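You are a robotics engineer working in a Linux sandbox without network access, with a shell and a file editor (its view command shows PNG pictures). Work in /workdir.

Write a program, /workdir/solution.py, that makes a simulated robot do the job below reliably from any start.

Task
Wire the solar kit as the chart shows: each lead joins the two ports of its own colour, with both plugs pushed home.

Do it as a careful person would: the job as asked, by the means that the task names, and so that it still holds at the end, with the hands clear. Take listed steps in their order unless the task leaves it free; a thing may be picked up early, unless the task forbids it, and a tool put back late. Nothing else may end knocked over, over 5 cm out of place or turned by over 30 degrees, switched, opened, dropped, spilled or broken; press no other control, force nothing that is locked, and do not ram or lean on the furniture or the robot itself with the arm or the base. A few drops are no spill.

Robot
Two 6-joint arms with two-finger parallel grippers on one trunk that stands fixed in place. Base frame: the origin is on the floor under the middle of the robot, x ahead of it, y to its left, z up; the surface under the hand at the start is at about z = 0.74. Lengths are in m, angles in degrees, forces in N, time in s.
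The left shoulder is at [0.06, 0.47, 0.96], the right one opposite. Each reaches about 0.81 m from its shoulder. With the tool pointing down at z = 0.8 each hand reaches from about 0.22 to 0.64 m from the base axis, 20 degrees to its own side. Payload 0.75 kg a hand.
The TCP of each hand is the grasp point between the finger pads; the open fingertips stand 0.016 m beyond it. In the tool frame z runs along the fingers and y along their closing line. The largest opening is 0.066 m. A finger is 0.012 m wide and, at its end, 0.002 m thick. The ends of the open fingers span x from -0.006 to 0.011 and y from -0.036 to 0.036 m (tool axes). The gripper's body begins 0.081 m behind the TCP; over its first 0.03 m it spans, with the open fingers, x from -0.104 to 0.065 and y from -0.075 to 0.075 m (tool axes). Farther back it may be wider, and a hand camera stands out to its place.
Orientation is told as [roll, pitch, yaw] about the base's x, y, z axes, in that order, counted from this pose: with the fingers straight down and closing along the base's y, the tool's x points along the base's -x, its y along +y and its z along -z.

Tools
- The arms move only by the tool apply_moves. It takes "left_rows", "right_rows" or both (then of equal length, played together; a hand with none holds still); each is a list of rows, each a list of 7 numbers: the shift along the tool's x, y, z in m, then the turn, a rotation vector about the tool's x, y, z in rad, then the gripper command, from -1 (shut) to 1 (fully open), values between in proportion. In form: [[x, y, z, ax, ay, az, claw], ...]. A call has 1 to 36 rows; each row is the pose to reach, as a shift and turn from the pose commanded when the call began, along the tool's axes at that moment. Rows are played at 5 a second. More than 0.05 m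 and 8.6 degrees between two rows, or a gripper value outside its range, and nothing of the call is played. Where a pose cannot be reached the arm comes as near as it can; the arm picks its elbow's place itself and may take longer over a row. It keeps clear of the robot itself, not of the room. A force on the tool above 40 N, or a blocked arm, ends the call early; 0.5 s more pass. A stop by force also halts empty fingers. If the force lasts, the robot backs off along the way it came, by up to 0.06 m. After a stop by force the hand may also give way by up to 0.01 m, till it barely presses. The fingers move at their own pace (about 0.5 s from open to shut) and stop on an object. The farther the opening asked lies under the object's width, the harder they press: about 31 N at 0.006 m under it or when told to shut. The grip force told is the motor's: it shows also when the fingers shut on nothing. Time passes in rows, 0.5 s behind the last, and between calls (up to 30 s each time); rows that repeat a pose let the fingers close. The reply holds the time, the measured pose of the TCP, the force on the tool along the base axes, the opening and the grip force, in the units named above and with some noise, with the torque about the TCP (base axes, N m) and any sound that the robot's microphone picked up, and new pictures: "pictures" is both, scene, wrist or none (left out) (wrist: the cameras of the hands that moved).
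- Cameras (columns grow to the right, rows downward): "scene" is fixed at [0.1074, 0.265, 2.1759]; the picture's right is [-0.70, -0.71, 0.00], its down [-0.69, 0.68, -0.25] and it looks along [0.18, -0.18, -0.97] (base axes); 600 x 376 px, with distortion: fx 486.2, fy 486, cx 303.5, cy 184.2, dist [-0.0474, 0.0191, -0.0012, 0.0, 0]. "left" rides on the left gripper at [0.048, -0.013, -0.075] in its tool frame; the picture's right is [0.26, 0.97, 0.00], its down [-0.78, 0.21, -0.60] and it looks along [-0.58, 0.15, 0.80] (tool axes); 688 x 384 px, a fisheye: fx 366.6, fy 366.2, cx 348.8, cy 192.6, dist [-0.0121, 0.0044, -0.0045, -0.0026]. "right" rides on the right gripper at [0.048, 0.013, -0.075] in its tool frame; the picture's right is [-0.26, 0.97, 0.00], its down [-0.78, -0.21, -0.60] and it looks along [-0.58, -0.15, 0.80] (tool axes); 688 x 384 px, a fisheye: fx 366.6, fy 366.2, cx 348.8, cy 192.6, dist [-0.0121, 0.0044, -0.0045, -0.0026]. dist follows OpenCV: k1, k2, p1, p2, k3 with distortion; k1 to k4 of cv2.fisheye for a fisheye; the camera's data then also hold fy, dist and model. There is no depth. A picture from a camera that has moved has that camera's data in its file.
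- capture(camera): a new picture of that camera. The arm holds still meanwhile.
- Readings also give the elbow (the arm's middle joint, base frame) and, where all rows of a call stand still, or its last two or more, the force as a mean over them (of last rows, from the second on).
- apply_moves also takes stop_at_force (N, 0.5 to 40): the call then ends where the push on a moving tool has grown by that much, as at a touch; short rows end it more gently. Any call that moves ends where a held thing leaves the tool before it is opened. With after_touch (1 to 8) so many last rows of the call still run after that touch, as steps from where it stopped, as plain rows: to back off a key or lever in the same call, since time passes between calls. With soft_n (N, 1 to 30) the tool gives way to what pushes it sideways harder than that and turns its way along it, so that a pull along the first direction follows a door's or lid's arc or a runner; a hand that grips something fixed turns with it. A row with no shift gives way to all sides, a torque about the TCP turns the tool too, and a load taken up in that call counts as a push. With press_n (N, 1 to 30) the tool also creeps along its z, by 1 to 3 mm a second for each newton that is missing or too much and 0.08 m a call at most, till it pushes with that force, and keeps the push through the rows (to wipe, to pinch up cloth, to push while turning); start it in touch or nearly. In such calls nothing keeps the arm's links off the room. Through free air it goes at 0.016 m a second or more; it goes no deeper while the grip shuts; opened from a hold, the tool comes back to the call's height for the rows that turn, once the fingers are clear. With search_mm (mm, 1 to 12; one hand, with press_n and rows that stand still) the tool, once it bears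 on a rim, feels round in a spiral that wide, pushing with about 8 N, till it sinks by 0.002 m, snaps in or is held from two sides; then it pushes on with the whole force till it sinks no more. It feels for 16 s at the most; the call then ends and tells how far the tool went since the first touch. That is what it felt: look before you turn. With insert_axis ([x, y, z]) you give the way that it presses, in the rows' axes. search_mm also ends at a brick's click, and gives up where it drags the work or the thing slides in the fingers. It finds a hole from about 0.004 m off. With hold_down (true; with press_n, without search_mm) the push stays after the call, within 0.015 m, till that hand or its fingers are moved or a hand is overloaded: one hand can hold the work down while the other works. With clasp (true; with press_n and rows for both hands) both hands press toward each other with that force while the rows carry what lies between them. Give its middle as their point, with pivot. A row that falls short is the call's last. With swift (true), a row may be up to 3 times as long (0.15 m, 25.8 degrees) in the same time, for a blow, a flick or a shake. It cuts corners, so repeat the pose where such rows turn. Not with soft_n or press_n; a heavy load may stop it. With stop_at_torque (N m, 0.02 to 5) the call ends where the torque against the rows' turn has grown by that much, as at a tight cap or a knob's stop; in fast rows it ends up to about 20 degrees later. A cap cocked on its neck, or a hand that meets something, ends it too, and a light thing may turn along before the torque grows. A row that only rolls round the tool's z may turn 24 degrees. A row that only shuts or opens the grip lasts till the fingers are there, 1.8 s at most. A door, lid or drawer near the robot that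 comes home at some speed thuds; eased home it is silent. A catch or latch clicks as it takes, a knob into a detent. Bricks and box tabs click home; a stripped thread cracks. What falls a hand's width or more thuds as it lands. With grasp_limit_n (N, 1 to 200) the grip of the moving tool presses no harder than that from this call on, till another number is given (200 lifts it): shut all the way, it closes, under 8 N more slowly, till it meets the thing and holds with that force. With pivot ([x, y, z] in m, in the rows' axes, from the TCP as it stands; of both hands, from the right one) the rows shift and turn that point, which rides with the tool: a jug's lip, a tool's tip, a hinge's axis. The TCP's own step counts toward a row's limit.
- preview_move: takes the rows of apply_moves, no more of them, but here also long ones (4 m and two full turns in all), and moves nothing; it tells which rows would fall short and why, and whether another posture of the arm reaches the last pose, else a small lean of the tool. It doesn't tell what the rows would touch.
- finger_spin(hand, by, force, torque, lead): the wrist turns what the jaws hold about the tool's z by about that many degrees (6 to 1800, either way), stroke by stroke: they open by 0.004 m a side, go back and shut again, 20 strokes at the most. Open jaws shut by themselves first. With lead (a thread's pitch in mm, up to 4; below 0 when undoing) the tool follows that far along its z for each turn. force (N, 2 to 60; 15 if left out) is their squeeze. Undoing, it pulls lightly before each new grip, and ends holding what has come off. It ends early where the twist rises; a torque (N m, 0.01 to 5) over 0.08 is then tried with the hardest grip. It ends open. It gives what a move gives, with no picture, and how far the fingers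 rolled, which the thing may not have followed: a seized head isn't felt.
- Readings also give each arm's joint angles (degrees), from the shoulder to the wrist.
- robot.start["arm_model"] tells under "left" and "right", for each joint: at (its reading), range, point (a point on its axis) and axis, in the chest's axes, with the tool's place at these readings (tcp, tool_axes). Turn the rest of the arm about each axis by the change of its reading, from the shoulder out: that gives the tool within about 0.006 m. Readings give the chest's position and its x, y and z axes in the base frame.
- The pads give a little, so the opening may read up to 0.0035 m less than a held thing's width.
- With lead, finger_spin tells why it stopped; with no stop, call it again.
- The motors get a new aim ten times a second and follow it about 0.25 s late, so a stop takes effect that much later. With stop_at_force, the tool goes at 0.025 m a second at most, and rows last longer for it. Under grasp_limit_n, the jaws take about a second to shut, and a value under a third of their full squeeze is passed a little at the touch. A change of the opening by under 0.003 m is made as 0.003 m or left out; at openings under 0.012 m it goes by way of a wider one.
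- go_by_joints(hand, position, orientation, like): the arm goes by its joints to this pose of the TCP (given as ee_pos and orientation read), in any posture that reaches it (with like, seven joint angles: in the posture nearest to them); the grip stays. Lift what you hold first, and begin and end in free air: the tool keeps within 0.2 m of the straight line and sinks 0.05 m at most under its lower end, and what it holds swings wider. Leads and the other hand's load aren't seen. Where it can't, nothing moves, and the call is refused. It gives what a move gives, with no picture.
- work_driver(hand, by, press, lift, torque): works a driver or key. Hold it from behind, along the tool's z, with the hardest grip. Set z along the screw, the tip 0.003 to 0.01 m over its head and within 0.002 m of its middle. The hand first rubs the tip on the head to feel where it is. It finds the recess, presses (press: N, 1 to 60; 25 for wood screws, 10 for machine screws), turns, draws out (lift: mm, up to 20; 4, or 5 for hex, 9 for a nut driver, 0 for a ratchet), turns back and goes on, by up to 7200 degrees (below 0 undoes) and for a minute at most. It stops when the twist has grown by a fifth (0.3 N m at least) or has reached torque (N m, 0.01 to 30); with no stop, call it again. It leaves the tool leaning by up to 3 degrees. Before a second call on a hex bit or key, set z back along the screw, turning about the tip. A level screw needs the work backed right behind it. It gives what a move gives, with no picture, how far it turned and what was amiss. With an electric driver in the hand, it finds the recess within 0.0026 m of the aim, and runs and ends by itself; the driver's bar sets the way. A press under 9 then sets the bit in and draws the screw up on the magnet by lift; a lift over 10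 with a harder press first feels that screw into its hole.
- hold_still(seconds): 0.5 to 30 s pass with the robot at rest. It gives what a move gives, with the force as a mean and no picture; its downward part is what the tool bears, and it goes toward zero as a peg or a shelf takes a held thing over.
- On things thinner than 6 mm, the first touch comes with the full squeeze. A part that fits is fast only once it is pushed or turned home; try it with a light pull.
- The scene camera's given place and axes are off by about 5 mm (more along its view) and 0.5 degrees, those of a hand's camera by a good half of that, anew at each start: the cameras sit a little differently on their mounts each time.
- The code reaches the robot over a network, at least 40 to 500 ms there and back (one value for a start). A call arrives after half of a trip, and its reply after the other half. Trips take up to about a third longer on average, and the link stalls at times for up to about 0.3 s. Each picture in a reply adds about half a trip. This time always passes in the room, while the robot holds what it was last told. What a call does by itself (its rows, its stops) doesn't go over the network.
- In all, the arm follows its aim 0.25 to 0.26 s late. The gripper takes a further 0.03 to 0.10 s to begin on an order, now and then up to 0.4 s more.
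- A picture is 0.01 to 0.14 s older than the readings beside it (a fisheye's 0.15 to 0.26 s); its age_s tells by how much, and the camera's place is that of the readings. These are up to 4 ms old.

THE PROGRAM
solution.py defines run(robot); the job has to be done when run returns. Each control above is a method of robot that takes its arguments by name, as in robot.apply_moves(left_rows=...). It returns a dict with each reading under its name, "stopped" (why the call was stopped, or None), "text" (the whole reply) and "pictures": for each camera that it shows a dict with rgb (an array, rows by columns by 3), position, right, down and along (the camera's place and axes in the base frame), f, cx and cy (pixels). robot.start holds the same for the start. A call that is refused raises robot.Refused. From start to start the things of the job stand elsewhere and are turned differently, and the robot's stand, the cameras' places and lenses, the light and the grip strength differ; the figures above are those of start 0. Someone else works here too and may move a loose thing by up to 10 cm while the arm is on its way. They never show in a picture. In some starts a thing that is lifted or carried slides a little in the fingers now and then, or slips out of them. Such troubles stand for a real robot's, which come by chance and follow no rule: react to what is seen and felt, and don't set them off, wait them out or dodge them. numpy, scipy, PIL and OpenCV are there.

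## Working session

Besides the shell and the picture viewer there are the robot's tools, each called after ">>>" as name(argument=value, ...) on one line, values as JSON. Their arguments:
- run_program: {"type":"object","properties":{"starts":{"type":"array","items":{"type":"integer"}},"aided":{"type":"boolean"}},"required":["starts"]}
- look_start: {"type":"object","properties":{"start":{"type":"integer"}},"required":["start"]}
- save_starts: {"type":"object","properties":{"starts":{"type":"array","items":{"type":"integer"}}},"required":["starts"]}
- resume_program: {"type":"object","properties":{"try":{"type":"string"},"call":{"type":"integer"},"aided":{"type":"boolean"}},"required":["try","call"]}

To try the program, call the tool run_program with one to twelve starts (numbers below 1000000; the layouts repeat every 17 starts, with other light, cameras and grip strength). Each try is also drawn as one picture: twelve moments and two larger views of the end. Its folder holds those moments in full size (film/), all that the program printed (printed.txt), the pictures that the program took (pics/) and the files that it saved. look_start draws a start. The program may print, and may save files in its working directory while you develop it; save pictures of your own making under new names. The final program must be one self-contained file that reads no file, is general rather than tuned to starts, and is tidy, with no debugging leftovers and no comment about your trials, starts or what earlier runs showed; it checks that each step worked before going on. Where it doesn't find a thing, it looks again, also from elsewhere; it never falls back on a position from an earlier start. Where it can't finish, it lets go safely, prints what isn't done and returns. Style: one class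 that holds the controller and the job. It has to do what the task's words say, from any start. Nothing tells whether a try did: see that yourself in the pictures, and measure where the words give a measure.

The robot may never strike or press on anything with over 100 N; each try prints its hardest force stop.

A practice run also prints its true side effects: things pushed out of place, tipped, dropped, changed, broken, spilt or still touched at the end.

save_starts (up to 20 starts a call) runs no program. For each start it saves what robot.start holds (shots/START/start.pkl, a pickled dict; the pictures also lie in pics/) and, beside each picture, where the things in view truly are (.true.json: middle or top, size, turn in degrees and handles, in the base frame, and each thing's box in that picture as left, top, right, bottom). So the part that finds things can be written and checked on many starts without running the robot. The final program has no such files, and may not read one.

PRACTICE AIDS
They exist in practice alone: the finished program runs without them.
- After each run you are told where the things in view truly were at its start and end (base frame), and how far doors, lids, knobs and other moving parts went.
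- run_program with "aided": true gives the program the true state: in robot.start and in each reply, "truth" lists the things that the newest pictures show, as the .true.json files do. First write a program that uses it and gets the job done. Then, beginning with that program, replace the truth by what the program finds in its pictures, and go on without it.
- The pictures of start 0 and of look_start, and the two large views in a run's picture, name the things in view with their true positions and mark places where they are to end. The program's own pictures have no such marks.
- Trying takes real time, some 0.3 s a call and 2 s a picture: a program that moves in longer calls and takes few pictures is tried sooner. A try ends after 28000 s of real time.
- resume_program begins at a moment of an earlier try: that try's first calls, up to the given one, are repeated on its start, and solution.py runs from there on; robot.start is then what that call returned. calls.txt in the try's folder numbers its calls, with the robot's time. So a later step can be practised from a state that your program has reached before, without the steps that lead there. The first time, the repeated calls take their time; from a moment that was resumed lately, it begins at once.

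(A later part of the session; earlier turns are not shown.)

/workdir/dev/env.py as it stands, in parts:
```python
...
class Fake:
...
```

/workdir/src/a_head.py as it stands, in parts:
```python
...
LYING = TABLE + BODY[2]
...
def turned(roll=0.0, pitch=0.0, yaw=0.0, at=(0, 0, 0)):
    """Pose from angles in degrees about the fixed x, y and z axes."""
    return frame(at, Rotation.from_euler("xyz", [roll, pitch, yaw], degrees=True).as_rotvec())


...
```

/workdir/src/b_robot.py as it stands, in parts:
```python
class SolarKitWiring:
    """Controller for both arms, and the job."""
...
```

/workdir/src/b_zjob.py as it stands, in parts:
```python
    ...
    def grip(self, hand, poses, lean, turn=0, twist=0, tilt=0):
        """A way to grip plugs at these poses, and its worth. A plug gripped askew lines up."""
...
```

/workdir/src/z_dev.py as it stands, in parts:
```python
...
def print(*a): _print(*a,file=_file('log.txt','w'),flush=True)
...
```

```bash
cd /workdir && grep -h "INSERT\| push " runs/014_start[056]/log.txt | grep -A1 INSERT | grep -v '^--' | cut -c10-215 | sed 's/heard: //' | head -70; cat > dev/t.py <<'E'
exec(open('/workdir/dev/env.py').read())
w=SolarKitWiring(Fake(0)); w.face=turned(at=(0.534,0,0.782))
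ys=np.arange(-0.1,0.62,0.02)
for x in (0.42,0.46):
  print(x,'leans 47..35, twist 9 (#) or 20 (+); y from -0.1 by 0.02')
  for yaw in range(-120,121,15):
    P=np.array([turned(yaw=yaw,at=(x,y,LYING)) for y in ys])
    ok=lambda T:np.any([np.isfinite(w.grip('left',P,l,twist=t).worth) for l in (47,44,40,35) for t in T],0)
    print('%4d'%yaw,''.join('#' if a else '+' if b else '.' for a,b in zip(ok((0,9,-9)),ok((20,-20)))))
E
python dev/t.py
```

```text
 INSERT left yellow 386 roll 10 worth 10.5
      push 15.2(-0.8,-0.7) 11.2(-0.3,-0.9) 9.8(-0.2,-0.5) 7.8(-0.4,-0.7) F7:6.1(0.8,0.3)[13] F12:4.3(1.2,0.2)[20] F16:0.6(1.0,1.0)[20]['snap'] F0:-0.1(0.6,0.7)[8]
 INSERT left yellow 109 roll 0 worth 12.0
      push 15.1(-0.3,0.4) 12.2(0.0,0.4) 9.4(-0.7,0.6) 7.1(0.4,-0.4) F7:5.3(0.9,0.1)[13] F12:3.0(1.0,0.5)[26] F16:2.2(1.3,0.4)[29] F20:-0.9(1.2,0.5)[30] F23:-2.3(-0.0,0.2)[8]['snap', 'stopped in row 3
 INSERT right blue -71 roll 0 worth 12.0
      push 15.6(0.1,0.5) 12.2(0.3,-1.3) 9.7(1.4,0.4) 9.2(1.1,0.9) 9.1(1.1,0.9) 5.6(-0.7,-1.0) F7:3.2(-1.7,-0.0)[14] F12:1.2(-2.4,-0.8)[23] F16:0.3(-2.6,-0.6)[29] F20:-2.2(-2.9,-0.2)[34] F23:-3.9(-1.3,-0.1)[
 INSERT right blue -337 roll 0 worth 12.0
      push 15.2(0.3,-0.0) 12.4(0.4,-1.1) 9.6(-0.1,-0.5) 5.3(0.1,0.3) F7:3.8(-0.5,0.1)[12] F12:2.9(-1.3,-0.2)[22] F16:2.5(-1.5,-0.2)[24] F20:-0.0(-2.0,1.6)[29] F23:-2.0(-1.7,3.0)[38] F26:-3.3(-1.1,2.9)[3]['s
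 INSERT right blue -337 roll -10 worth 10.5
      push 14.8(-0.3,3.5) 10.9(0.6,3.0) 9.4(0.4,1.3) 8.9(0.1,0.9) 7.3(0.6,-0.9) F7:4.5(-0.7,-0.1)[15] F12:1.9(-1.7,-0.3)[21] F16:-1.1(-1.8,-0.2)[23] F20:-3.0(-1.7,-0.4)[34]['snap'] F0:-3.0(-1.2,-0.6)
 INSERT left white 186 roll 0 worth 12.0
      push 15.5(-0.3,-0.2) 12.2(0.0,-1.1) 9.5(0.1,0.1) 7.6(-0.9,-0.6) F7:5.1(0.4,0.6)[11] F12:3.8(0.7,0.8)[17] F16:1.1(0.9,1.7)[22] F20:-0.9(1.2,1.6)[33]['snap'] F0:-0.6(0.1,1.1)[5]
 INSERT left white 186 roll 0 worth 12.0
 INSERT left white 37 roll 0 worth 12.0
 INSERT left white 37 roll 0 worth 12.0
      push 17.0(0.3,-0.6) 12.2(0.9,0.0) 8.8(0.7,0.2) 7.3(-1.6,-0.7) F7:6.9(-1.2,-0.6)[25] F12:2.8(0.8,0.1)[29] F16:-1.8(1.1,0.5)[31]['snap'] F0:-1.5(-0.2,-0.2)[12]
 INSERT left white 186 roll 0 worth 12.0
      push 15.3(0.3,-0.2) 12.4(-0.2,-1.8) 9.7(1.0,-2.8) 8.9(1.1,-2.3) 8.7(1.0,-2.0) 7.9(-0.0,-1.0) F7:4.9(0.7,0.7)[10] F12:2.5(1.0,0.7)[20] F16:-0.0(1.4,0.8)[21]['snap'] F0:-0.4(0.2,0.3)[4]
 INSERT right orange -174 roll -20 worth 9.0
      push 15.9(-0.7,-0.6) 12.4(0.3,0.1) 9.4(0.9,0.1) 7.3(1.5,-0.0) F7:6.2(0.7,-0.2)[22] F12:3.5(-0.7,-0.9)[24] F16:2.3(-0.7,-0.9)[32] F20:0.9(-1.2,-0.3)[37] F23:0.0(0.0,0.5)[9]['stopped in row 3 (right han
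 INSERT right orange 1 roll 10 worth 10.5
      push 15.4(-0.0,-1.2) 12.4(1.1,-0.1) 10.3(0.8,0.2) 7.0(0.5,-0.7) F7:4.3(-0.1,0.5)[21] F12:1.6(-0.8,0.0)[28] F16:-2.5(-1.2,0.2)[30]['snap'] F0:-2.2(0.2,-0.0)[14]
 INSERT left red 279 roll 0 worth 12.0
      push 16.3(0.7,-0.2) 12.0(0.4,-0.5) 9.5(-0.3,-0.0) 6.7(-0.5,-1.1) F7:4.2(0.5,-0.3)[12] F12:2.5(0.9,-0.1)[21] F16:-0.7(0.9,0.1)[23]['snap'] F0:-0.9(0.2,-0.0)[7]
 INSERT left red 73 roll 0 worth 12.0
 INSERT left red 73 roll 0 worth 12.0
      push 15.8(0.5,0.4) 12.4(0.2,-1.1) 10.1(-0.8,-1.1) 9.8(-1.4,-0.5) 9.1(-1.5,0.0) 7.0(0.5,-0.3) F7:4.2(3.4,-1.7)[12] F12:2.5(3.5,-1.5)[17] F16:1.5(4.0,-1.5)[26] F20:-1.2(4.0,-1.0)[24]['snap'] F0:-
 INSERT right purple -410 roll -10 worth 10.5
 INSERT right purple -107 roll 0 worth 12.0
      push 15.5(-0.0,0.3) 12.6(-0.0,0.3) 9.8(0.1,0.2) 7.3(0.4,-1.1) F7:5.2(0.2,-0.2)[20] F12:3.2(-0.4,-0.3)[28] F16:2.2(-0.8,-0.5)[34] F20:-2.0(-0.9,-0.1)[31]['snap'] F0:-1.9(0.3,-0.7)[11]
 INSERT right purple -410 roll -10 worth 9.6
      push 16.4(0.5,-0.4) 12.8(1.1,-0.9) 10.2(-0.6,-1.4) 9.7(-1.3,-0.9) 8.9(-0.8,-0.7) 7.0(0.8,0.8) F7:4.6(0.7,2.4)[13] F12:4.2(0.5,2.1)[31] F16:3.8(0.3,1.3)[36] F0:4.0(1.1,0.7)[7]
 INSERT right purple -410 roll -10 worth 9.6
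      push 15.0(-0.3,0.7) 11.4(-0.2,-0.4) 9.0(-0.1,-0.1) 5.8(0.6,-0.1) F7:3.4(0.7,0.9)[14] F12:0.2(0.7,1.0)[18] F16:-2.2(0.3,0.7)[28]['snap'] F0:-2.4(0.7,0.2)[10]
 INSERT right green -254 roll 0 worth 12.0
      push 15.8(-0.3,-0.4) 11.7(0.7,0.6) 10.4(0.1,-0.1) 6.2(0.8,0.6) F7:4.6(0.5,0.5)[16] F12:4.0(-0.4,0.1)[26] F16:1.8(-0.9,0.3)[23] F20:-0.0(-1.0,1.2)[35] F23:-2.0(0.1,1.7)[5]['stopped in row 2 (right hand
 INSERT right green -35 roll 0 worth 12.0
      push 16.2(0.5,-0.4) 12.2(2.8,-0.0) 9.6(1.5,0.2) 8.4(0.6,-0.0) 6.7(0.1,-0.5) F7:3.6(-2.1,0.0)[22] F12:1.4(-2.8,-0.5)[19] F16:-0.2(-2.9,-0.3)[32] F20:-2.0(-2.8,-0.1)[32] F23:-2.6(-1.2,-0.1)[10]['stopped
 INSERT right green -35 roll 0 worth 12.0
      push 16.7(0.4,0.5) 13.5(0.3,-0.2) 10.7(0.8,0.4) 5.8(-0.1,0.6) F7:4.1(-0.8,-0.8)[14] F12:1.6(-1.7,-1.5)[27] F16:-2.0(-2.0,-1.3)[30]['snap'] F0:-1.8(-0.9,-1.7)[15]
 INSERT left yellow 113 roll 0 worth 12.0
      push 15.9(0.7,0.7) 12.1(0.1,0.4) 9.5(-0.1,0.5) 7.2(-1.8,-0.2) F7:4.6(-0.4,-0.1)[16] F12:0.9(-0.1,-0.1)[17] F16:-1.2(-0.1,0.0)[28]['snap'] F0:-1.0(-0.4,0.1)[16]
 INSERT left yellow 390 roll 10 worth 10.5
      push 15.5(0.1,-0.3) 13.0(-0.5,-0.2) 9.0(0.1,0.8) 6.2(-0.8,-0.4) F7:4.0(-0.1,0.5)[16] F12:1.6(0.1,0.3)[18] F16:-1.5(-0.0,0.5)[23]['snap'] F0:-1.7(-0.0,0.5)[6]
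 INSERT right blue -67 roll 0 worth 12.0
 INSERT right blue -332 roll 0 worth 12.0
 INSERT right blue -67 roll 0 worth 12.0
      push 15.2(0.5,-0.9) 12.3(0.7,-0.6) 9.9(-0.2,-0.1) 6.1(0.2,0.2) F7:4.4(-0.6,0.1)[11] F12:4.2(-0.0,-0.0)[25] F16:4.1(-0.1,-0.2)[32] F0:3.8(-0.5,0.1)[8]
 INSERT right blue -332 roll 0 worth 12.0
      push 15.3(0.4,-0.3) 12.6(0.5,-0.6) 10.1(0.3,-0.2) 6.7(-0.0,0.7) F7:3.6(0.3,0.7)[11] F12:3.1(0.3,0.3)[23] F16:2.5(0.3,-0.1)[30] F20:-1.1(0.0,1.6)[24] F23:-2.1(0.1,2.1)[38] F26:-2.4(-0.6,2.7)[6]['stoppe
 INSERT left white 190 roll 0 worth 12.0
      push 15.4(-0.5,-0.2) 12.0(0.5,-0.2) 9.3(0.8,0.1) 7.2(-0.8,-0.9) F7:6.8(-0.8,-0.7)[22] F12:3.6(-0.0,0.0)[19] F16:1.6(0.2,0.1)[24] F20:-1.2(0.3,0.0)[32]['snap'] F0:-1.1(0.2,0.1)[14]
 INSERT left white 41 roll 0 worth 12.0
      push 14.5(0.0,0.4) 12.8(-1.1,0.1) 10.1(0.3,-0.8) 8.3(-1.3,-1.2) F7:7.3(-1.0,-0.5)[21] F12:3.9(0.3,-0.0)[25] F16:-0.5(0.4,0.0)[26]['snap'] F0:-0.3(0.0,0.1)[18]
 INSERT left red 282 roll 0 worth 12.0
      push 15.9(0.4,-0.4) 12.1(-0.2,-0.1) 9.3(-0.6,-0.3) 6.9(-0.5,-0.3) F7:5.2(0.4,0.0)[14] F12:4.8(0.5,-0.4)[23] F16:2.1(1.1,0.4)[22] F20:-0.1(0.7,1.0)[30] F23:-0.2(0.6,1.0)[4]['stopped in row 2 (left hand
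 INSERT left red 77 roll 0 worth 12.0
      push 15.6(0.8,0.8) 11.4(0.3,0.7) 9.6(-0.4,-0.5) 7.0(-0.7,-0.1) F7:6.9(-3.1,-0.0)[14] F12:6.9(-3.0,-0.1)[22] F16:6.8(-3.0,-0.2)[21] F0:6.8(-3.5,-1.7)[12]
 INSERT left red 77 roll 0 worth 12.0
      push 16.2(-0.3,0.3) 11.9(-1.7,0.0) 10.1(-0.1,-1.4) 9.3(-0.8,-0.2) 6.6(0.1,1.2) F7:5.8(-1.4,0.6)[17] F12:5.7(-1.4,0.6)[29] F16:5.5(-1.3,0.6)[31] F0:6.2(-2.7,0.5)[8]
 INSERT right orange -170 roll 0 worth 12.0
      push 16.7(0.4,0.1) 11.5(0.2,0.3) 9.5(0.8,0.3) 5.6(0.6,-0.3) F7:3.1(-0.4,-0.7)[15] F12:1.0(0.0,-0.9)[23] F16:-1.7(-0.1,-0.6)[24]['snap'] F0:-2.8(-0.7,-0.3)[13]
 INSERT right orange 5 roll 10 worth 9.8
      push 15.4(1.1,-0.2) 12.5(0.6,-0.7) 10.4(0.2,-0.6) 6.1(0.6,0.3) F7:4.3(0.3,0.5)[24] F12:1.6(-0.6,-0.3)[27] F16:-0.2(-0.3,-0.5)[25] F20:-3.0(-0.3,-0.0)[31]['snap'] F0:-3.2(-0.9,0.7)[24]
 INSERT right purple -406 roll -10 worth 10.5
 INSERT right purple -406 roll -10 worth 10.5
      push 14.9(-0.8,-0.6) 11.5(-0.3,0.1) 9.8(0.4,0.0) 6.4(-0.7,-1.3) F7:4.4(-0.6,-0.4)[11] F12:3.9(-0.5,-0.5)[23] F16:1.5(-0.9,0.5)[23] F20:0.1(-0.5,1.4)[34] F23:-0.3(-0.4,1.7)[39] F26:-0.3(-0.8,1.9)[5]['s
 INSERT right purple -103 roll 0 worth 12.0
      push 16.1(1.3,-0.0) 12.2(-0.3,0.4) 9.6(1.3,0.2) 9.3(1.1,-0.9) 9.2(1.0,-0.9) 6.9(-0.7,-0.5) F7:6.3(-0.6,0.1)[12] F12:6.2(-0.3,-0.1)[19] F16:6.1(-0.2,-0.2)[25] F0:6.2(-0.8,0.1)[4]
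 INSERT right purple -406 roll -10 worth 10.5
0.42 leans 47..35, twist 9 (#) or 20 (+); y from -0.1 by 0.02
-120 ++######++++++++++++++++++++++++++++
-105 ####################################
 -90 ####################################
 -75 ####################################
 -60 ####################################
 -45 ####################################
 -30 ####################################
 -15 ####################################
   0 +###################################
  15 ..+#################################
  30 ...++###############################
  45 .....+##############################
  60 .......+############################
  75 .........+##########################
  90 ..........++########################
 105 ............+#######################
 120 ..............###+++++++++++++++++++
0.46 leans 47..35, twist 9 (#) or 20 (+); y from -0.1 by 0.02
-120 ....................................
-105 ....................................
 -90 ####################################
 -75 ####################################
 -60 ####################################
 -45 ####################################
 -30 ####################################
 -15 ####################################
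   0 .+##################################
  15 ..++################################
  30 ....++##############################
  45 ......+#############################
  60 ........+###########################
  75 ..........+#########################
  90 ............++######################
 105 ....................................
 120 ....................................
```

```bash
cd /workdir && ls src dev | head -120 && wc -l src/*.py && cat src/a_head.py
```

```text
dev:
a_head_v1.py
a_head_v4.py
a_plug_v3.py
a_plug_v4.py
amt.py
attempts.py
b_robot_v1.py
b_robot_v4.py
b_zjob_v1.py
b_zjob_v2.py
b_zjob_v3.py
b_zjob_v4.py
ba.py
ba_003_start3.pkl
base.py
base2.py
brief.sh
cal3.py
colstat.pkl
colstat.py
colstat2.pkl
colstat2.py
dry.py
env.py
err3.pkl
errfit.py
fitdev.py
fric.py
held.pkl
held.py
held_data.py
heldeval.py
kin.py
lib.py
m0.png
m1.png
m2.png
mask.png
mkstate.py
montage.py
newfit.py
o.png
o2.png
plugfit.py
resume.txt
rings.py
s0_left.png
s0_right.png
s0_scene.png
scans.py
scenes.py
seq.py
sfm.py
sfm_003_start3.pkl
show.sh
sol.py
state.pkl
t.py
t1.py
t2.py
t_cal.py
truth.py
v.png
x1.py
x2.py
x3.py
x4.py
x5.py
x_base.py
x_exp_v1.py

src:
a_head.py
a_plug.py
b_robot.py
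b_zjob.py
z_dev.py
  323 src/a_head.py
  215 src/a_plug.py
  225 src/b_robot.py
  520 src/b_zjob.py
  126 src/z_dev.py
 1409 total
"""Wire the solar kit: each lead joins the two ports of its own colour.

The hand cameras and the joints are calibrated on the ports' rings. Each plug is then found
on the table, gripped by its sides, measured in the fingers, pushed home and looked at again.
"""
from itertools import product
from types import SimpleNamespace as Record

import cv2
import numpy as np
from scipy import ndimage
from scipy.optimize import least_squares
from scipy.spatial.transform import Rotation

HANDS = ("left", "right")
SIDE = {"left": 1, "right": -1}
JOINTS = [0, 1, 3, 4, 5, 6]
FINGERS_DOWN = np.diag([-1.0, 1.0, -1.0, 1.0])
FULL_OPENING = 0.066
MOST_LAG = np.array([0.02, 0.02, 0.02, 0.05, 0.05, 0.05])
JOINT_STIFFNESS = np.array([70.0, 130.0, 180.0, 55.0, 150.0, 30.0])
MOST_WAIST_TORQUE = 8.0

# The kit's parts (m). A plug's frame lies in the middle of its body, with x toward the pin.
TABLE = 0.74
PORT_HEIGHT = 0.042
RING_RADIUS = 0.0127
BODY = np.array([0.015, 0.007, 0.007])
ROUNDING = 0.0025
PIN_LENGTH, PIN_RADIUS = 0.010, 0.0024
SLEEVE_LENGTH, SLEEVE_RADII = 0.010, (0.0045, 0.0032)
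PIN_TIP = np.array([BODY[0] + PIN_LENGTH, 0, 0])
LEAD_REACH = 0.40
LYING = TABLE + BODY[2]
TABLE_BACK, TABLE_HALF_WIDTH = 0.2, 0.65
WOOD = (167, 121, 75)
COLOURS = {
    "yellow": (200, 156, 28), "red": (175, 48, 38), "white": (205, 196, 182),
    "orange": (195, 97, 32), "green": (52, 122, 59), "blue": (58, 88, 150),
    "purple": (108, 56, 130),
}
LABEL = {colour: index for index, colour in enumerate(COLOURS)}
LEAST_TINT = {"yellow": 6, "red": 11, "white": 6, "orange": 3, "green": 11, "blue": 12, "purple": 7}
CONTROLLER_HALF_WIDTH = 0.14
STAND_FRONT = 0.18
OBSTACLE_TOPS = (0.945, 0.915, 0.845, 0.915)
GRIPPER_CORNERS = np.array([
    (x, side * y, z, 1) for side in (-1, 1) for z in (-0.081, -0.135)
    for x, y in ((-0.104, 0.025), (-0.03, 0.075), (0.03, 0.075), (0.065, 0.04))])

# Camera stations for the left hand, mirrored for the right: x, y, z, lean, yaw and roll.
STATIONS = [(0.36, 0.33, 0.92, 22, 0, 0), (0.42, 0.40, 0.87, 20, -20, 12),
            (0.43, 0.30, 0.84, 30, 25, -15), (0.42, 0.24, 0.88, 36, -5, 20),
            (0.44, 0.16, 0.85, 38, 20, -10), (0.42, 0.10, 0.84, 18, -20, 0),
            (0.45, 0.05, 0.86, 38, 0, 15)]
TRAVEL_HEIGHT = 0.87
TOW_LIMIT = 0.53
GRIP_POINT = (-0.004, 0, 0.012)
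LEANS = (47, 44, 40, 35, 30, 26)
NARROW_OPENING = 0.025
FINGERTIP = (-0.002, 0, 0.016)
# Strokes toward a port: how far short of home each ends, and the share of its miss that is learnt.
APPROACH = ((0.046, 1), (0.027, 0.7), (0.020, 0.5), (0.0155, 0.5), (0.012, 0.5), (0.0095, 0.5))
PIN_DEPTH = 0.007
PUSH_FORCES = (7, 12, 16, 20, 23, 26, 29)
PULL_FORCES = (12, 20, 27, 33, 39, 45)

# How far a plug may be from where it is expected, along and about its own axes.
DOUBT_LYING = np.r_[0.005, 0.005, 0.0015, np.radians([2, 3, 10])]
DOUBT_PROPPED = np.r_[0.004, 0.004, 0.003, np.radians([12, 7, 10])]
DOUBT_HELD = np.r_[0.003, 0.0015, 0.003, np.radians([1.5, 6, 1.5])]
DOUBT_SEATED = np.r_[0.005, 0.0005, 0.0005, np.radians([4, 1, 1])]


class Trouble(Exception):
    """A step did not work."""


# ---------------------------------------------------------------- geometry

def frame(position=(0, 0, 0), turn=(0, 0, 0)):
    """Pose from a position and a rotation vector."""
    pose = np.eye(4)
    pose[:3, :3] = cv2.Rodrigues(np.array(turn, float))[0]
    pose[:3, 3] = position
    return pose


def turned(roll=0.0, pitch=0.0, yaw=0.0, at=(0, 0, 0)):
    """Pose from angles in degrees about the fixed x, y and z axes."""
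    return frame(at, Rotation.from_euler("xyz", [roll, pitch, yaw], degrees=True).as_rotvec())


def inverse(pose):
    back = np.eye(4)
    back[:3, :3] = pose[:3, :3].T
    back[:3, 3] = -pose[:3, :3].T @ pose[:3, 3]
    return back


def carried(pose, points):
    return np.asarray(points) @ pose[:3, :3].T + pose[:3, 3]


def gap(goal, pose):
    """Shift and rotation vector, in the base's axes, that take pose to goal."""
    turn = Rotation.from_matrix(goal[:3, :3] @ pose[:3, :3].T).as_rotvec()
    return np.r_[goal[:3, 3] - pose[:3, 3], turn]


def distance(first, second):
    return np.linalg.norm(first[:3, 3] - second[:3, 3])


def nudged(pose, step):
    """The pose after a shift, or a shift and a turn, in the base's axes."""
    moved = pose.copy()
    moved[:3, 3] += step[:3]
    if len(step) > 3:
        moved[:3, :3] = frame(turn=step[3:])[:3, :3] @ pose[:3, :3]
    return moved


def unit(vectors):
    return vectors / np.linalg.norm(vectors, axis=-1, keepdims=True)


def swivel(axis, angles):
    """Rotation matrices about one axis."""
    cross, angle = np.cross(np.eye(3), axis), np.asarray(angles)[..., None, None]
    return np.eye(3) + np.sin(angle) * cross + (1 - np.cos(angle)) * (cross @ cross)


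def angle_about(axis, first, second):
    return np.arctan2(np.cross(first, second) @ axis,
                      (first * second).sum(-1) - (first @ axis) * (second @ axis))


def shifted(pose, x=0.0, y=0.0, z=0.0):
    """The pose, or a stack of poses, after a shift along its own axes."""
    return pose @ frame((x, y, z))


def raised(pose, height):
    return frame((0, 0, height)) @ pose


def heading(pose):
    return np.degrees(np.arctan2(pose[1, 0], pose[0, 0]))


def lean_of(hold):
    return np.degrees(np.arctan2(hold[0, 2], -hold[2, 2]))


def hand_pose(position, lean, yaw=0.0, roll=0.0):
    """Tool pose with the fingers leaning forward from straight down by lean degrees."""
    return turned(roll, 0, yaw, position) @ turned(pitch=-lean) @ FINGERS_DOWN


# ---------------------------------------------------------------- arms

def read_arm(model, chest):
    tool = np.eye(4)
    tool[:3, :3] = Rotation.from_matrix(np.array(model["tool_axes"]).T).as_matrix()
    tool[:3, 3] = np.add(model["tcp"], chest)
    return Record(at=np.radians(model["at"])[JOINTS], range=np.radians(model["range"])[JOINTS],
                  points=np.array(model["point"])[JOINTS] + chest,
                  axes=unit(np.array(model["axis"])[JOINTS]), tool=tool)


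def links(arm, angles):
    """How each link has moved from the model's posture; angles may be a stack of postures."""
    change = np.asarray(angles) - arm.at
    moved, chain = np.eye(4), []
    for index, (axis, point) in enumerate(zip(arm.axes, arm.points)):
        joint = np.tile(np.eye(4), change.shape[:-1] + (1, 1))
        joint[..., :3, :3] = swivel(axis, change[..., index])
        joint[..., :3, 3] = point - joint[..., :3, :3] @ point
        moved = moved @ joint
        chain.append(moved)
    return chain


def tool_at(arm, angles):
    return links(arm, angles)[-1] @ arm.tool


def solve_joints(arm, goals):
    """Joint angles for a tool pose or a stack of them, elbow up; NaN where out of reach."""
    motion = goals @ inverse(arm.tool)
    shoulder, elbow, wrist = arm.points[[1, 2, 4]]
    upper, fore = np.linalg.norm([elbow - shoulder, wrist - elbow], axis=1)
    centre = (motion @ np.r_[wrist, 1])[..., :3] - shoulder
    angles = np.tile(arm.at, centre.shape[:-1] + (1,))

    def before(joint, vectors):
        return np.einsum("...ij,...i->...j", links(arm, angles)[joint - 1][..., :3, :3], vectors)

    def bent(joint, vector):
        return swivel(arm.axes[joint], angles[..., joint] - arm.at[joint]) @ vector

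    angles[..., 0] += angle_about(arm.axes[0], wrist - shoulder, centre)
    cosine = ((centre ** 2).sum(-1) - upper ** 2 - fore ** 2) / (2 * upper * fore)
    angles[..., 2] += np.arccos(np.where(np.abs(cosine) < 1, cosine, np.nan))
    angles[..., 2] -= angle_about(arm.axes[2], elbow - shoulder, wrist - elbow)
    angles[..., 1] += angle_about(arm.axes[1], elbow - shoulder + bent(2, wrist - elbow),
                                  before(1, centre))
    pointing = before(3, motion[..., :3, :3] @ arm.axes[5])
    angles[..., 4] = np.arccos(np.clip(pointing @ arm.axes[3], -1, 1))
    angles[..., 3] += angle_about(arm.axes[3], bent(4, arm.axes[5]), pointing)
    angles[..., 5] += angle_about(arm.axes[5], arm.axes[4],
                                  before(5, motion[..., :3, :3] @ arm.axes[4]))
    return (angles + np.pi) % (2 * np.pi) - np.pi


def levers(arm, angles, point):
    """How a point on the tool moves with each joint."""
    return np.array([np.cross(link[:3, :3] @ axis, point - carried(link, centre))
                     for link, axis, centre in zip(links(arm, angles), arm.axes, arm.points)])


def joint_margin(arm, angles):
    """Degrees left to the nearest joint stop, stretched elbow or straight wrist."""
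    lowest = np.maximum(arm.range[:, 0], np.radians([-180, -180, 25, -180, 5, -180]))
    margin = np.minimum(angles - lowest, arm.range[:, 1] - angles).min(-1)
    return np.nan_to_num(np.degrees(margin), nan=-180)


# ---------------------------------------------------------------- pictures

def project(view, points):
    """Pixels of base-frame points in a hand camera's fisheye picture."""
    local = (np.asarray(points) - view.pose[:3, 3]) @ view.pose[:3, :3]
    radius = np.hypot(local[..., 0], local[..., 1]) + 1e-12
    angle = np.minimum(np.arctan2(radius, local[..., 2]), 1.3)
    bent = angle * np.polyval(view.lens, angle ** 2)
    return local[..., :2] * (bent / radius)[..., None] * view.focal + view.middle


def rays(view, pixels):
    """Base-frame directions of a hand camera's pixels."""
    flat = (np.asarray(pixels, float) - view.middle) / view.focal
    bent = np.linalg.norm(flat, axis=-1, keepdims=True) + 1e-12
    angle = bent
    for _ in range(6):
        angle = bent / np.polyval(view.lens, angle ** 2)
    return np.concatenate([flat / bent * np.sin(angle), np.cos(angle)], -1) @ view.pose[:3, :3].T


def in_picture(view, pixels):
    return ((pixels > 1) & (pixels < np.flip(view.rgb.shape[:2]) - 2)).all(-1)


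def sample(image, pixels):
    """The image's values at these pixels; zero outside it."""
    grid = np.asarray(pixels, np.float32)
    flat = grid if grid.ndim == 3 else grid.reshape(1, -1, 2)
    values = cv2.remap(image, flat[..., 0], flat[..., 1], cv2.INTER_LINEAR)
    return values.reshape(grid.shape[:-1] + image.shape[2:])


def chroma(rgb):
    """Colour with the brightness taken out."""
    rgb = np.asarray(rgb, np.float32) + 4
    return rgb / rgb.sum(-1, keepdims=True)


def colour_name(rgb):
    """The lead colour nearest in hue, or white where there is little hue."""
    hue, saturation, _ = cv2.cvtColor(np.float32([[rgb, *COLOURS.values()]]), cv2.COLOR_RGB2HSV)[0].T
    if saturation[0] < 0.33 and not 190 < hue[0] < 330:
        return "white"
    apart = np.abs((hue[1:] - hue[0] + 180) % 360 - 180) + 360 * (saturation[1:] < 0.33)
    return list(COLOURS)[apart.argmin()]


def fit_circle(points):
    terms = np.c_[2 * points, np.ones(len(points))]
    *middle, rest = np.linalg.lstsq(terms, (points ** 2).sum(1), rcond=None)[0]
    radius = np.sqrt(rest + np.dot(middle, middle))
    return np.array(middle), radius, np.abs(np.linalg.norm(points - middle, axis=1) - radius)


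def find_rings(view, face):
    """Whole port rings in a picture. The ports lie in the yz plane of the pose face."""
    axes, eye = face[:3, :3], view.pose[:3, 3]
    light = cv2.GaussianBlur(view.rgb.max(2), (0, 0), 0.7)
    angles = np.linspace(0, 2 * np.pi, 48, endpoint=False)
    spokes = np.c_[np.cos(angles), np.sin(angles)]
    scale = np.linspace(0.72, 1.3, 40)

    def toward(flat):
        return np.concatenate([np.ones(flat.shape[:-1] + (1,)), flat], -1) @ axes.T

    rings = []
    for level in np.geomspace(45, 190, 10):
        outlines, tree = cv2.findContours((light > level).astype(np.uint8), cv2.RETR_CCOMP,
                                          cv2.CHAIN_APPROX_NONE)
        for outline, (_, _, hole, parent) in zip(outlines, tree[0] if outlines else []):
            if parent >= 0 or hole < 0 or not 40 < len(outline) < 500:
                continue
            ahead = rays(view, outline[:, 0]) @ axes
            if ahead[:, 0].min() < 0.45:
                continue
            middle, radius, error = fit_circle(ahead[:, 1:] / ahead[:, :1])
            if error.mean() > 0.06 * radius or any(
                    np.linalg.norm(middle - ring.flat) < radius for ring in rings):
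                continue
            for _ in range(2):
                flat = middle + radius * scale[None, :, None] * spokes[:, None]
                colours = sample(view.rgb, project(view, eye + toward(flat)))
                colour = np.median(colours[:, :4], (0, 1))
                profile = colours[..., colour.argmax()]
                half = (profile[:, :4].mean(1) + profile[:, -12:].min(1)) / 2
                edge = [np.interp(-h, np.maximum.accumulate(-p), scale)
                        for h, p in zip(half, profile)]
                middle, radius, error = fit_circle(middle + radius * np.c_[edge] * spokes)
            hub = sample(light, project(view, eye + toward(middle + 0.4 * radius * spokes)))
            if error.max() < 0.07 * radius and np.median(hub) < 0.75 * colour.max():
                rings.append(Record(flat=middle, rgb=colour, ray=unit(toward(middle)),
                                    place=eye + toward(middle) * RING_RADIUS / radius))
    return rings
```

```bash
cd /workdir && cat src/a_plug.py
```

```text
# ---------------------------------------------------------------- plugs in pictures

def plug_distance(points):
    """How far points in a plug's frame lie outside its body, pin, sleeve and cord."""
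    body = np.linalg.norm(np.maximum(np.abs(points) - BODY + ROUNDING, 0), axis=-1) - ROUNDING
    radius = np.interp(-points[..., 0] - BODY[0], [-0.001, 0, SLEEVE_LENGTH],
                       [PIN_RADIUS, *SLEEVE_RADII])
    stem = np.linalg.norm(points[..., 1:], axis=-1) - radius
    return np.minimum(body, np.maximum(stem, points[..., 0] - BODY[0] - PIN_LENGTH))


def plug_edges():
    """The rounded edges of body and sleeve, as middles, directions and radii."""
    edges = [(np.insert(signs, axis, share) * (BODY - ROUNDING), np.eye(3)[axis], ROUNDING)
             for axis, count in enumerate((10, 6, 6)) for signs in product((-1.0, 1.0), repeat=2)
             for share in np.linspace(-1, 1, count)]
    edges += [((-BODY[0] - share * SLEEVE_LENGTH, 0, 0), np.eye(3)[0],
               np.interp(share, (0, 1), SLEEVE_RADII)) for share in np.linspace(0.25, 0.9, 4)]
    return [np.array(column) for column in zip(*edges * 2)]


PLUG_EDGES = plug_edges()


def plug_outline(eye):
    """Points on a plug's outline and their normals, for an eye; all in the plug's frame."""
    middles, along, radii = PLUG_EDGES
    normals = unit(np.cross(middles - eye, along))
    normals[len(normals) // 2:] *= -1
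    points = middles + radii[:, None] * normals
    past = unit(points - eye)[:, None] * np.linspace(-0.05, 0.05, 41)[:, None]
    free = plug_distance(past + (points + 0.0007 * normals)[:, None]).min(1) > 0.0005
    return points[free], normals[free]


def likeness(rgb, colour):
    """High where pixels look like a lead of this colour."""
    apart = np.linalg.norm(chroma(rgb) - chroma(COLOURS[colour]), axis=-1)
    light = np.log(rgb.sum(-1) + 30)
    return (0.07 if colour == "white" else 0.02) * light - np.minimum(apart, 0.22)


def fit_plug(view, colour, guess, doubt, reach=0.004):
    """Fit a plug's outline to a picture, from a guess with this doubt in its own axes.

    The score is the share of the outline that lies on an edge of the plug's colour."""
    if colour not in view.likeness:
        view.likeness[colour] = likeness(view.smooth, colour)
    image, change = view.likeness[colour], np.zeros(6)
    for wide in reach * np.array([1, 0.7, 0.5, 0.35, 0.25, 0.25]):
        pose = guess @ frame(change[:3], change[3:])
        eye = carried(inverse(pose), view.pose[:3, 3])
        points, normals = plug_outline(eye)
        if len(points) < 10:
            return Record(colour=colour, pose=guess, score=0.0)
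        pixel = np.linalg.norm(eye) / view.focal[0]
        steps = np.arange(-wide - 3 * pixel, wide + 3 * pixel, pixel / 3)
        pixels = project(view, carried(pose, points[:, None] + steps[:, None] * normals[:, None]))
        fall = -7.5 * ndimage.gaussian_filter1d(sample(image, pixels), 3, order=1, mode="nearest")
        best = (fall * np.exp(-0.5 * (steps / (1.2 * wide)) ** 2)).argmax(1)
        weight = np.clip(fall[np.arange(len(best)), best] / 0.03, 0, 1)
        sharp = np.linalg.norm(np.gradient(sample(view.smooth, pixels), axis=1), axis=-1)
        best = (sharp * np.exp(-0.5 * ((steps - steps[best, None]) / (2 * pixel)) ** 2)).argmax(1)
        weight *= in_picture(view, pixels).all(1)
        slopes = np.c_[normals, np.cross(points, normals)]
        step, noise = np.zeros(6), max(1.4 * pixel, 0.0003)
        for _ in range(8):
            error = steps[best] - slopes @ step
            trust = slopes.T * weight / (1 + (error / max(wide / 3, noise / 2)) ** 2) / noise ** 2
            step = np.linalg.solve(trust @ slopes + np.diag(doubt ** -2.0),
                                   trust @ steps[best] - change / doubt ** 2)
        change += step
    agrees = weight * (np.abs(error) < max(1.5 * pixel, 0.0005))
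    return Record(colour=colour, pose=guess @ frame(change[:3], change[3:]), score=float(agrees.mean()))


def best_fit(view, colour, likely, doubt, others, wider):
    """Fit from the likely pose and, if that fits poorly, from other guesses with a wider doubt."""
    best = fit_plug(view, colour, likely, doubt)
    if best.score < 0.8:
        other = max((fit_plug(view, colour, guess, wider) for guess in others),
                    key=lambda plug: plug.score)
        best = other if other.score > best.score + 0.08 else best
    return best


def propped(pose, eye):
    """Poses of a plug resting on cords that look much like this one from the eye."""
    toward = (eye - pose[:3, 3]) / (eye[2] - pose[2, 3])
    return [nudged(pose, toward * (LYING + height - pose[2, 3])) @ turned(roll, pitch)
            for height in (0.002, 0.009, 0.017)
            for roll, pitch in ((0, 0), (0, 12), (0, -12), (-28, 0), (28, 0))]


def tints(rgb):
    """Redness and blueness, in units of the table's own grain, and brightness."""
    red, green, blue = np.moveaxis(np.log(np.asarray(rgb, np.float32) + 4), -1, 0)
    return np.stack([(red - green) / 0.03, (blue - green) / 0.06, red], -1)


def lead_pixels(rgb):
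    """For each pixel the index of the lead colour that it shows; -1 for none, NaN for a finger.

    Light changes the colours, but hardly the way in which they differ from the table's."""
    coarse = rgb[4::8, 4::8]
    plain = (np.linalg.norm(chroma(coarse) - chroma(WOOD), axis=-1) < 0.08) & (coarse[..., 0] > 50)
    usual = np.median(tints(coarse[plain]), 0) if plain.sum() > 30 else tints(WOOD)
    table = ndimage.median_filter(np.where(plain[..., None], tints(coarse), usual), (11, 11, 1))
    apart = tints(rgb) - cv2.resize(table, rgb.shape[1::-1])
    tint, light, level = apart[..., :2], apart[..., 2], rgb.max(-1) / np.exp(usual[2])
    labels = (tint @ unit((tints(list(COLOURS.values())) - tints(WOOD))[:, :2]).T).argmax(-1)
    cold = np.isin(labels, (LABEL["white"], LABEL["blue"]))
    labels[cold] = np.where(light[cold] > -0.15, LABEL["white"], LABEL["blue"])
    least = np.array([LEAST_TINT[colour] for colour in COLOURS])[labels] - 10 * light.clip(-0.3, 0)
    labels[(np.linalg.norm(tint, axis=-1) < least) | (level < 0.25)] = -1
    # In glare, only the rim of an orange plug differs from the wood.
    rimmed = cv2.morphologyEx(np.uint8(labels == LABEL["orange"]), cv2.MORPH_CLOSE,
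                              cv2.getStructuringElement(cv2.MORPH_ELLIPSE, (29, 29)))
    labels[(rimmed > 0) & (labels < 0) & (light > 0.04)] = LABEL["orange"]
    hidden = ndimage.binary_opening((level < 0.42) & (labels < 0), np.ones((13, 13)))
    return np.where(hidden, np.nan, labels).astype(np.float32)


def labels_at(view, points):
    """The lead colours that a picture shows at these places; -1 for none, NaN outside it."""
    pixels = project(view, points)
    inside = in_picture(view, pixels)
    column, row = np.moveaxis(np.where(inside[..., None], pixels.round(), 0).astype(int), -1, 0)
    return np.where(inside, view.labels[row, column], np.nan)


def hidden_by(view, pose, points, beyond=0.002):
    """Whether the camera sees these points through a plug at this pose, or close by it."""
    eye, points = (carried(inverse(pose), place) for place in (view.pose[:3, 3], points))
    along = np.linalg.norm(eye) + np.arange(-0.03, 0.031, 0.003)[:, None]
    return plug_distance(eye + unit(points - eye)[..., None, :] * along).min(-1) < beyond


def crowding(view, plug):
    """Share of the room that the fingers need at a plug in which other things lie."""
    beside, top = (carried(plug.pose, list(product(np.arange(-0.02, 0.015, 0.002), across, [z])))
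                   for across, z in ((np.r_[-16:-8:2, 10:18:2] / 1000, -0.003),
                                     ((-0.003, 0, 0.003), BODY[2])))
    cords = labels_at(view, beside[~hidden_by(view, plug.pose, beside)]) >= 0
    over = labels_at(view, top[hidden_by(view, plug.pose, top, -0.001)])
    return cords.mean() + np.mean((over >= 0) & (over != LABEL[plug.colour]))


def is_solid(view, plug):
    """Whether a fitted outline is all in sight and filled with its colour, but for cords on it."""
    body = list(product(np.arange(-0.013, 0.013, 0.001), (-0.004, -0.002, 0, 0.002, 0.004), [0.005]))
    sleeve = [(x, 0, 0) for x in np.arange(-0.026, -0.014, 0.001)]
    shown = labels_at(view, carried(plug.pose, body + sleeve))
    return (np.mean(shown == LABEL[plug.colour]) > 0.55 and np.mean(shown < 0) < 0.15
            and np.mean(np.isnan(shown)) < 0.03)


def clutter(view, spots):
    """Share of the room for a plug at each of these poses that is taken, or out of sight."""
    near = np.array(list(product(np.arange(-0.04, 0.031, 0.002), np.arange(-0.024, 0.025, 0.002),
                                 [-0.004], [1])))
    weight = np.exp(-plug_distance(near[:, :3]).clip(0) / 0.006)
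    return ~(labels_at(view, np.einsum("nij,kj->nki", spots, near)[..., :3]) < 0) @ weight / weight.sum()


def find_plugs(view, kit_front, seated):
    """The plugs that lie on the table near the camera, leaving out the seated ones."""
    eye = view.pose[:3, 3]
    places = np.stack(np.meshgrid(np.arange(TABLE_BACK, kit_front - 0.008, 0.002),
                                  np.arange(-0.3, 0.3, 0.002) + eye[1], [LYING]), -1)[:, :, 0]
    labels = labels_at(view, places)
    near = np.linalg.norm(places - eye, axis=-1) < 1.45 * (eye[2] - TABLE)
    near &= np.abs(places[..., 1]) < TABLE_HALF_WIDTH
    within = [(x, y, 0.002, 1.0) for x in (-0.012, -0.004, 0.004, 0.012) for y in (-0.005, 0.005)]
    within += [(x, 0, -0.001, 0.9) for x in (-0.020, -0.025, -0.030, -0.036)]
    around = [(x, y, 0, -0.6) for x in (-0.026, -0.010, 0.010) for y in (-0.014, 0.014)]
    around += [(x, y, 0, -0.45) for x in (0.026, 0.034) for y in (-0.007, -0.003, 0, 0.003, 0.007)]
    probes, worth = np.split(np.array(within + around), [3], axis=1)
    yaws = np.arange(0, 360, 10)
    probes = np.array([carried(turned(yaw=yaw), probes) for yaw in yaws])
    doubt = np.r_[0.005, 0.005, 0.001, np.radians([2, 2, 15])]
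    plugs = []
    for colour, label in LABEL.items():
        middles = places[(ndimage.uniform_filter(1.0 * (labels == label), 7) > 0.55) & near]
        middles = middles[::1 + len(middles) // 800]
        for other in seated:
            if other.colour == colour:
                middles = middles[~hidden_by(view, other.pose, middles)]
        shown = labels_at(view, middles[:, None, None] + probes)
        match = np.where(np.isnan(shown), 0.3, shown == label) @ worth[:, 0]
        for _ in range(4):
            if not match.size or match.max() < 7:
                break
            place, turn = np.unravel_index(match.argmax(), match.shape)
            guess = turned(yaw=yaws[turn], at=middles[place])
            plug = best_fit(view, colour, guess, doubt, propped(guess, eye)[::5], DOUBT_PROPPED)
            match[np.linalg.norm(middles - middles[place], axis=1) < 0.008] = 0
            if plug.score > 0.55 and is_solid(view, plug) and all(
                    plug_distance(carried(inverse(other.pose), plug.pose[:3, 3])) > 0.004
                    for other in plugs if other.colour == colour):
                plug.crowding, plug.eye = crowding(view, plug), eye
                plugs.append(plug)
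                match[plug_distance(carried(inverse(plug.pose), middles)) < 0.005] = 0
    return plugs


def next_aim(misses):
    """Where a hole most likely is, across a port, given where the pin did not go in."""
    places = np.stack(np.meshgrid(*[np.arange(-0.004, 0.0041, 0.00025)] * 2), -1)
    chance = np.exp(-0.5 * (places ** 2).sum(-1) / 0.0012 ** 2)
    for miss in misses:
        chance *= 1 - 0.85 * np.exp(-(((places - miss) ** 2).sum(-1) / 0.0018 ** 2) ** 2)
    return places.reshape(-1, 2)[ndimage.gaussian_filter(chance, 4).argmax()]
```

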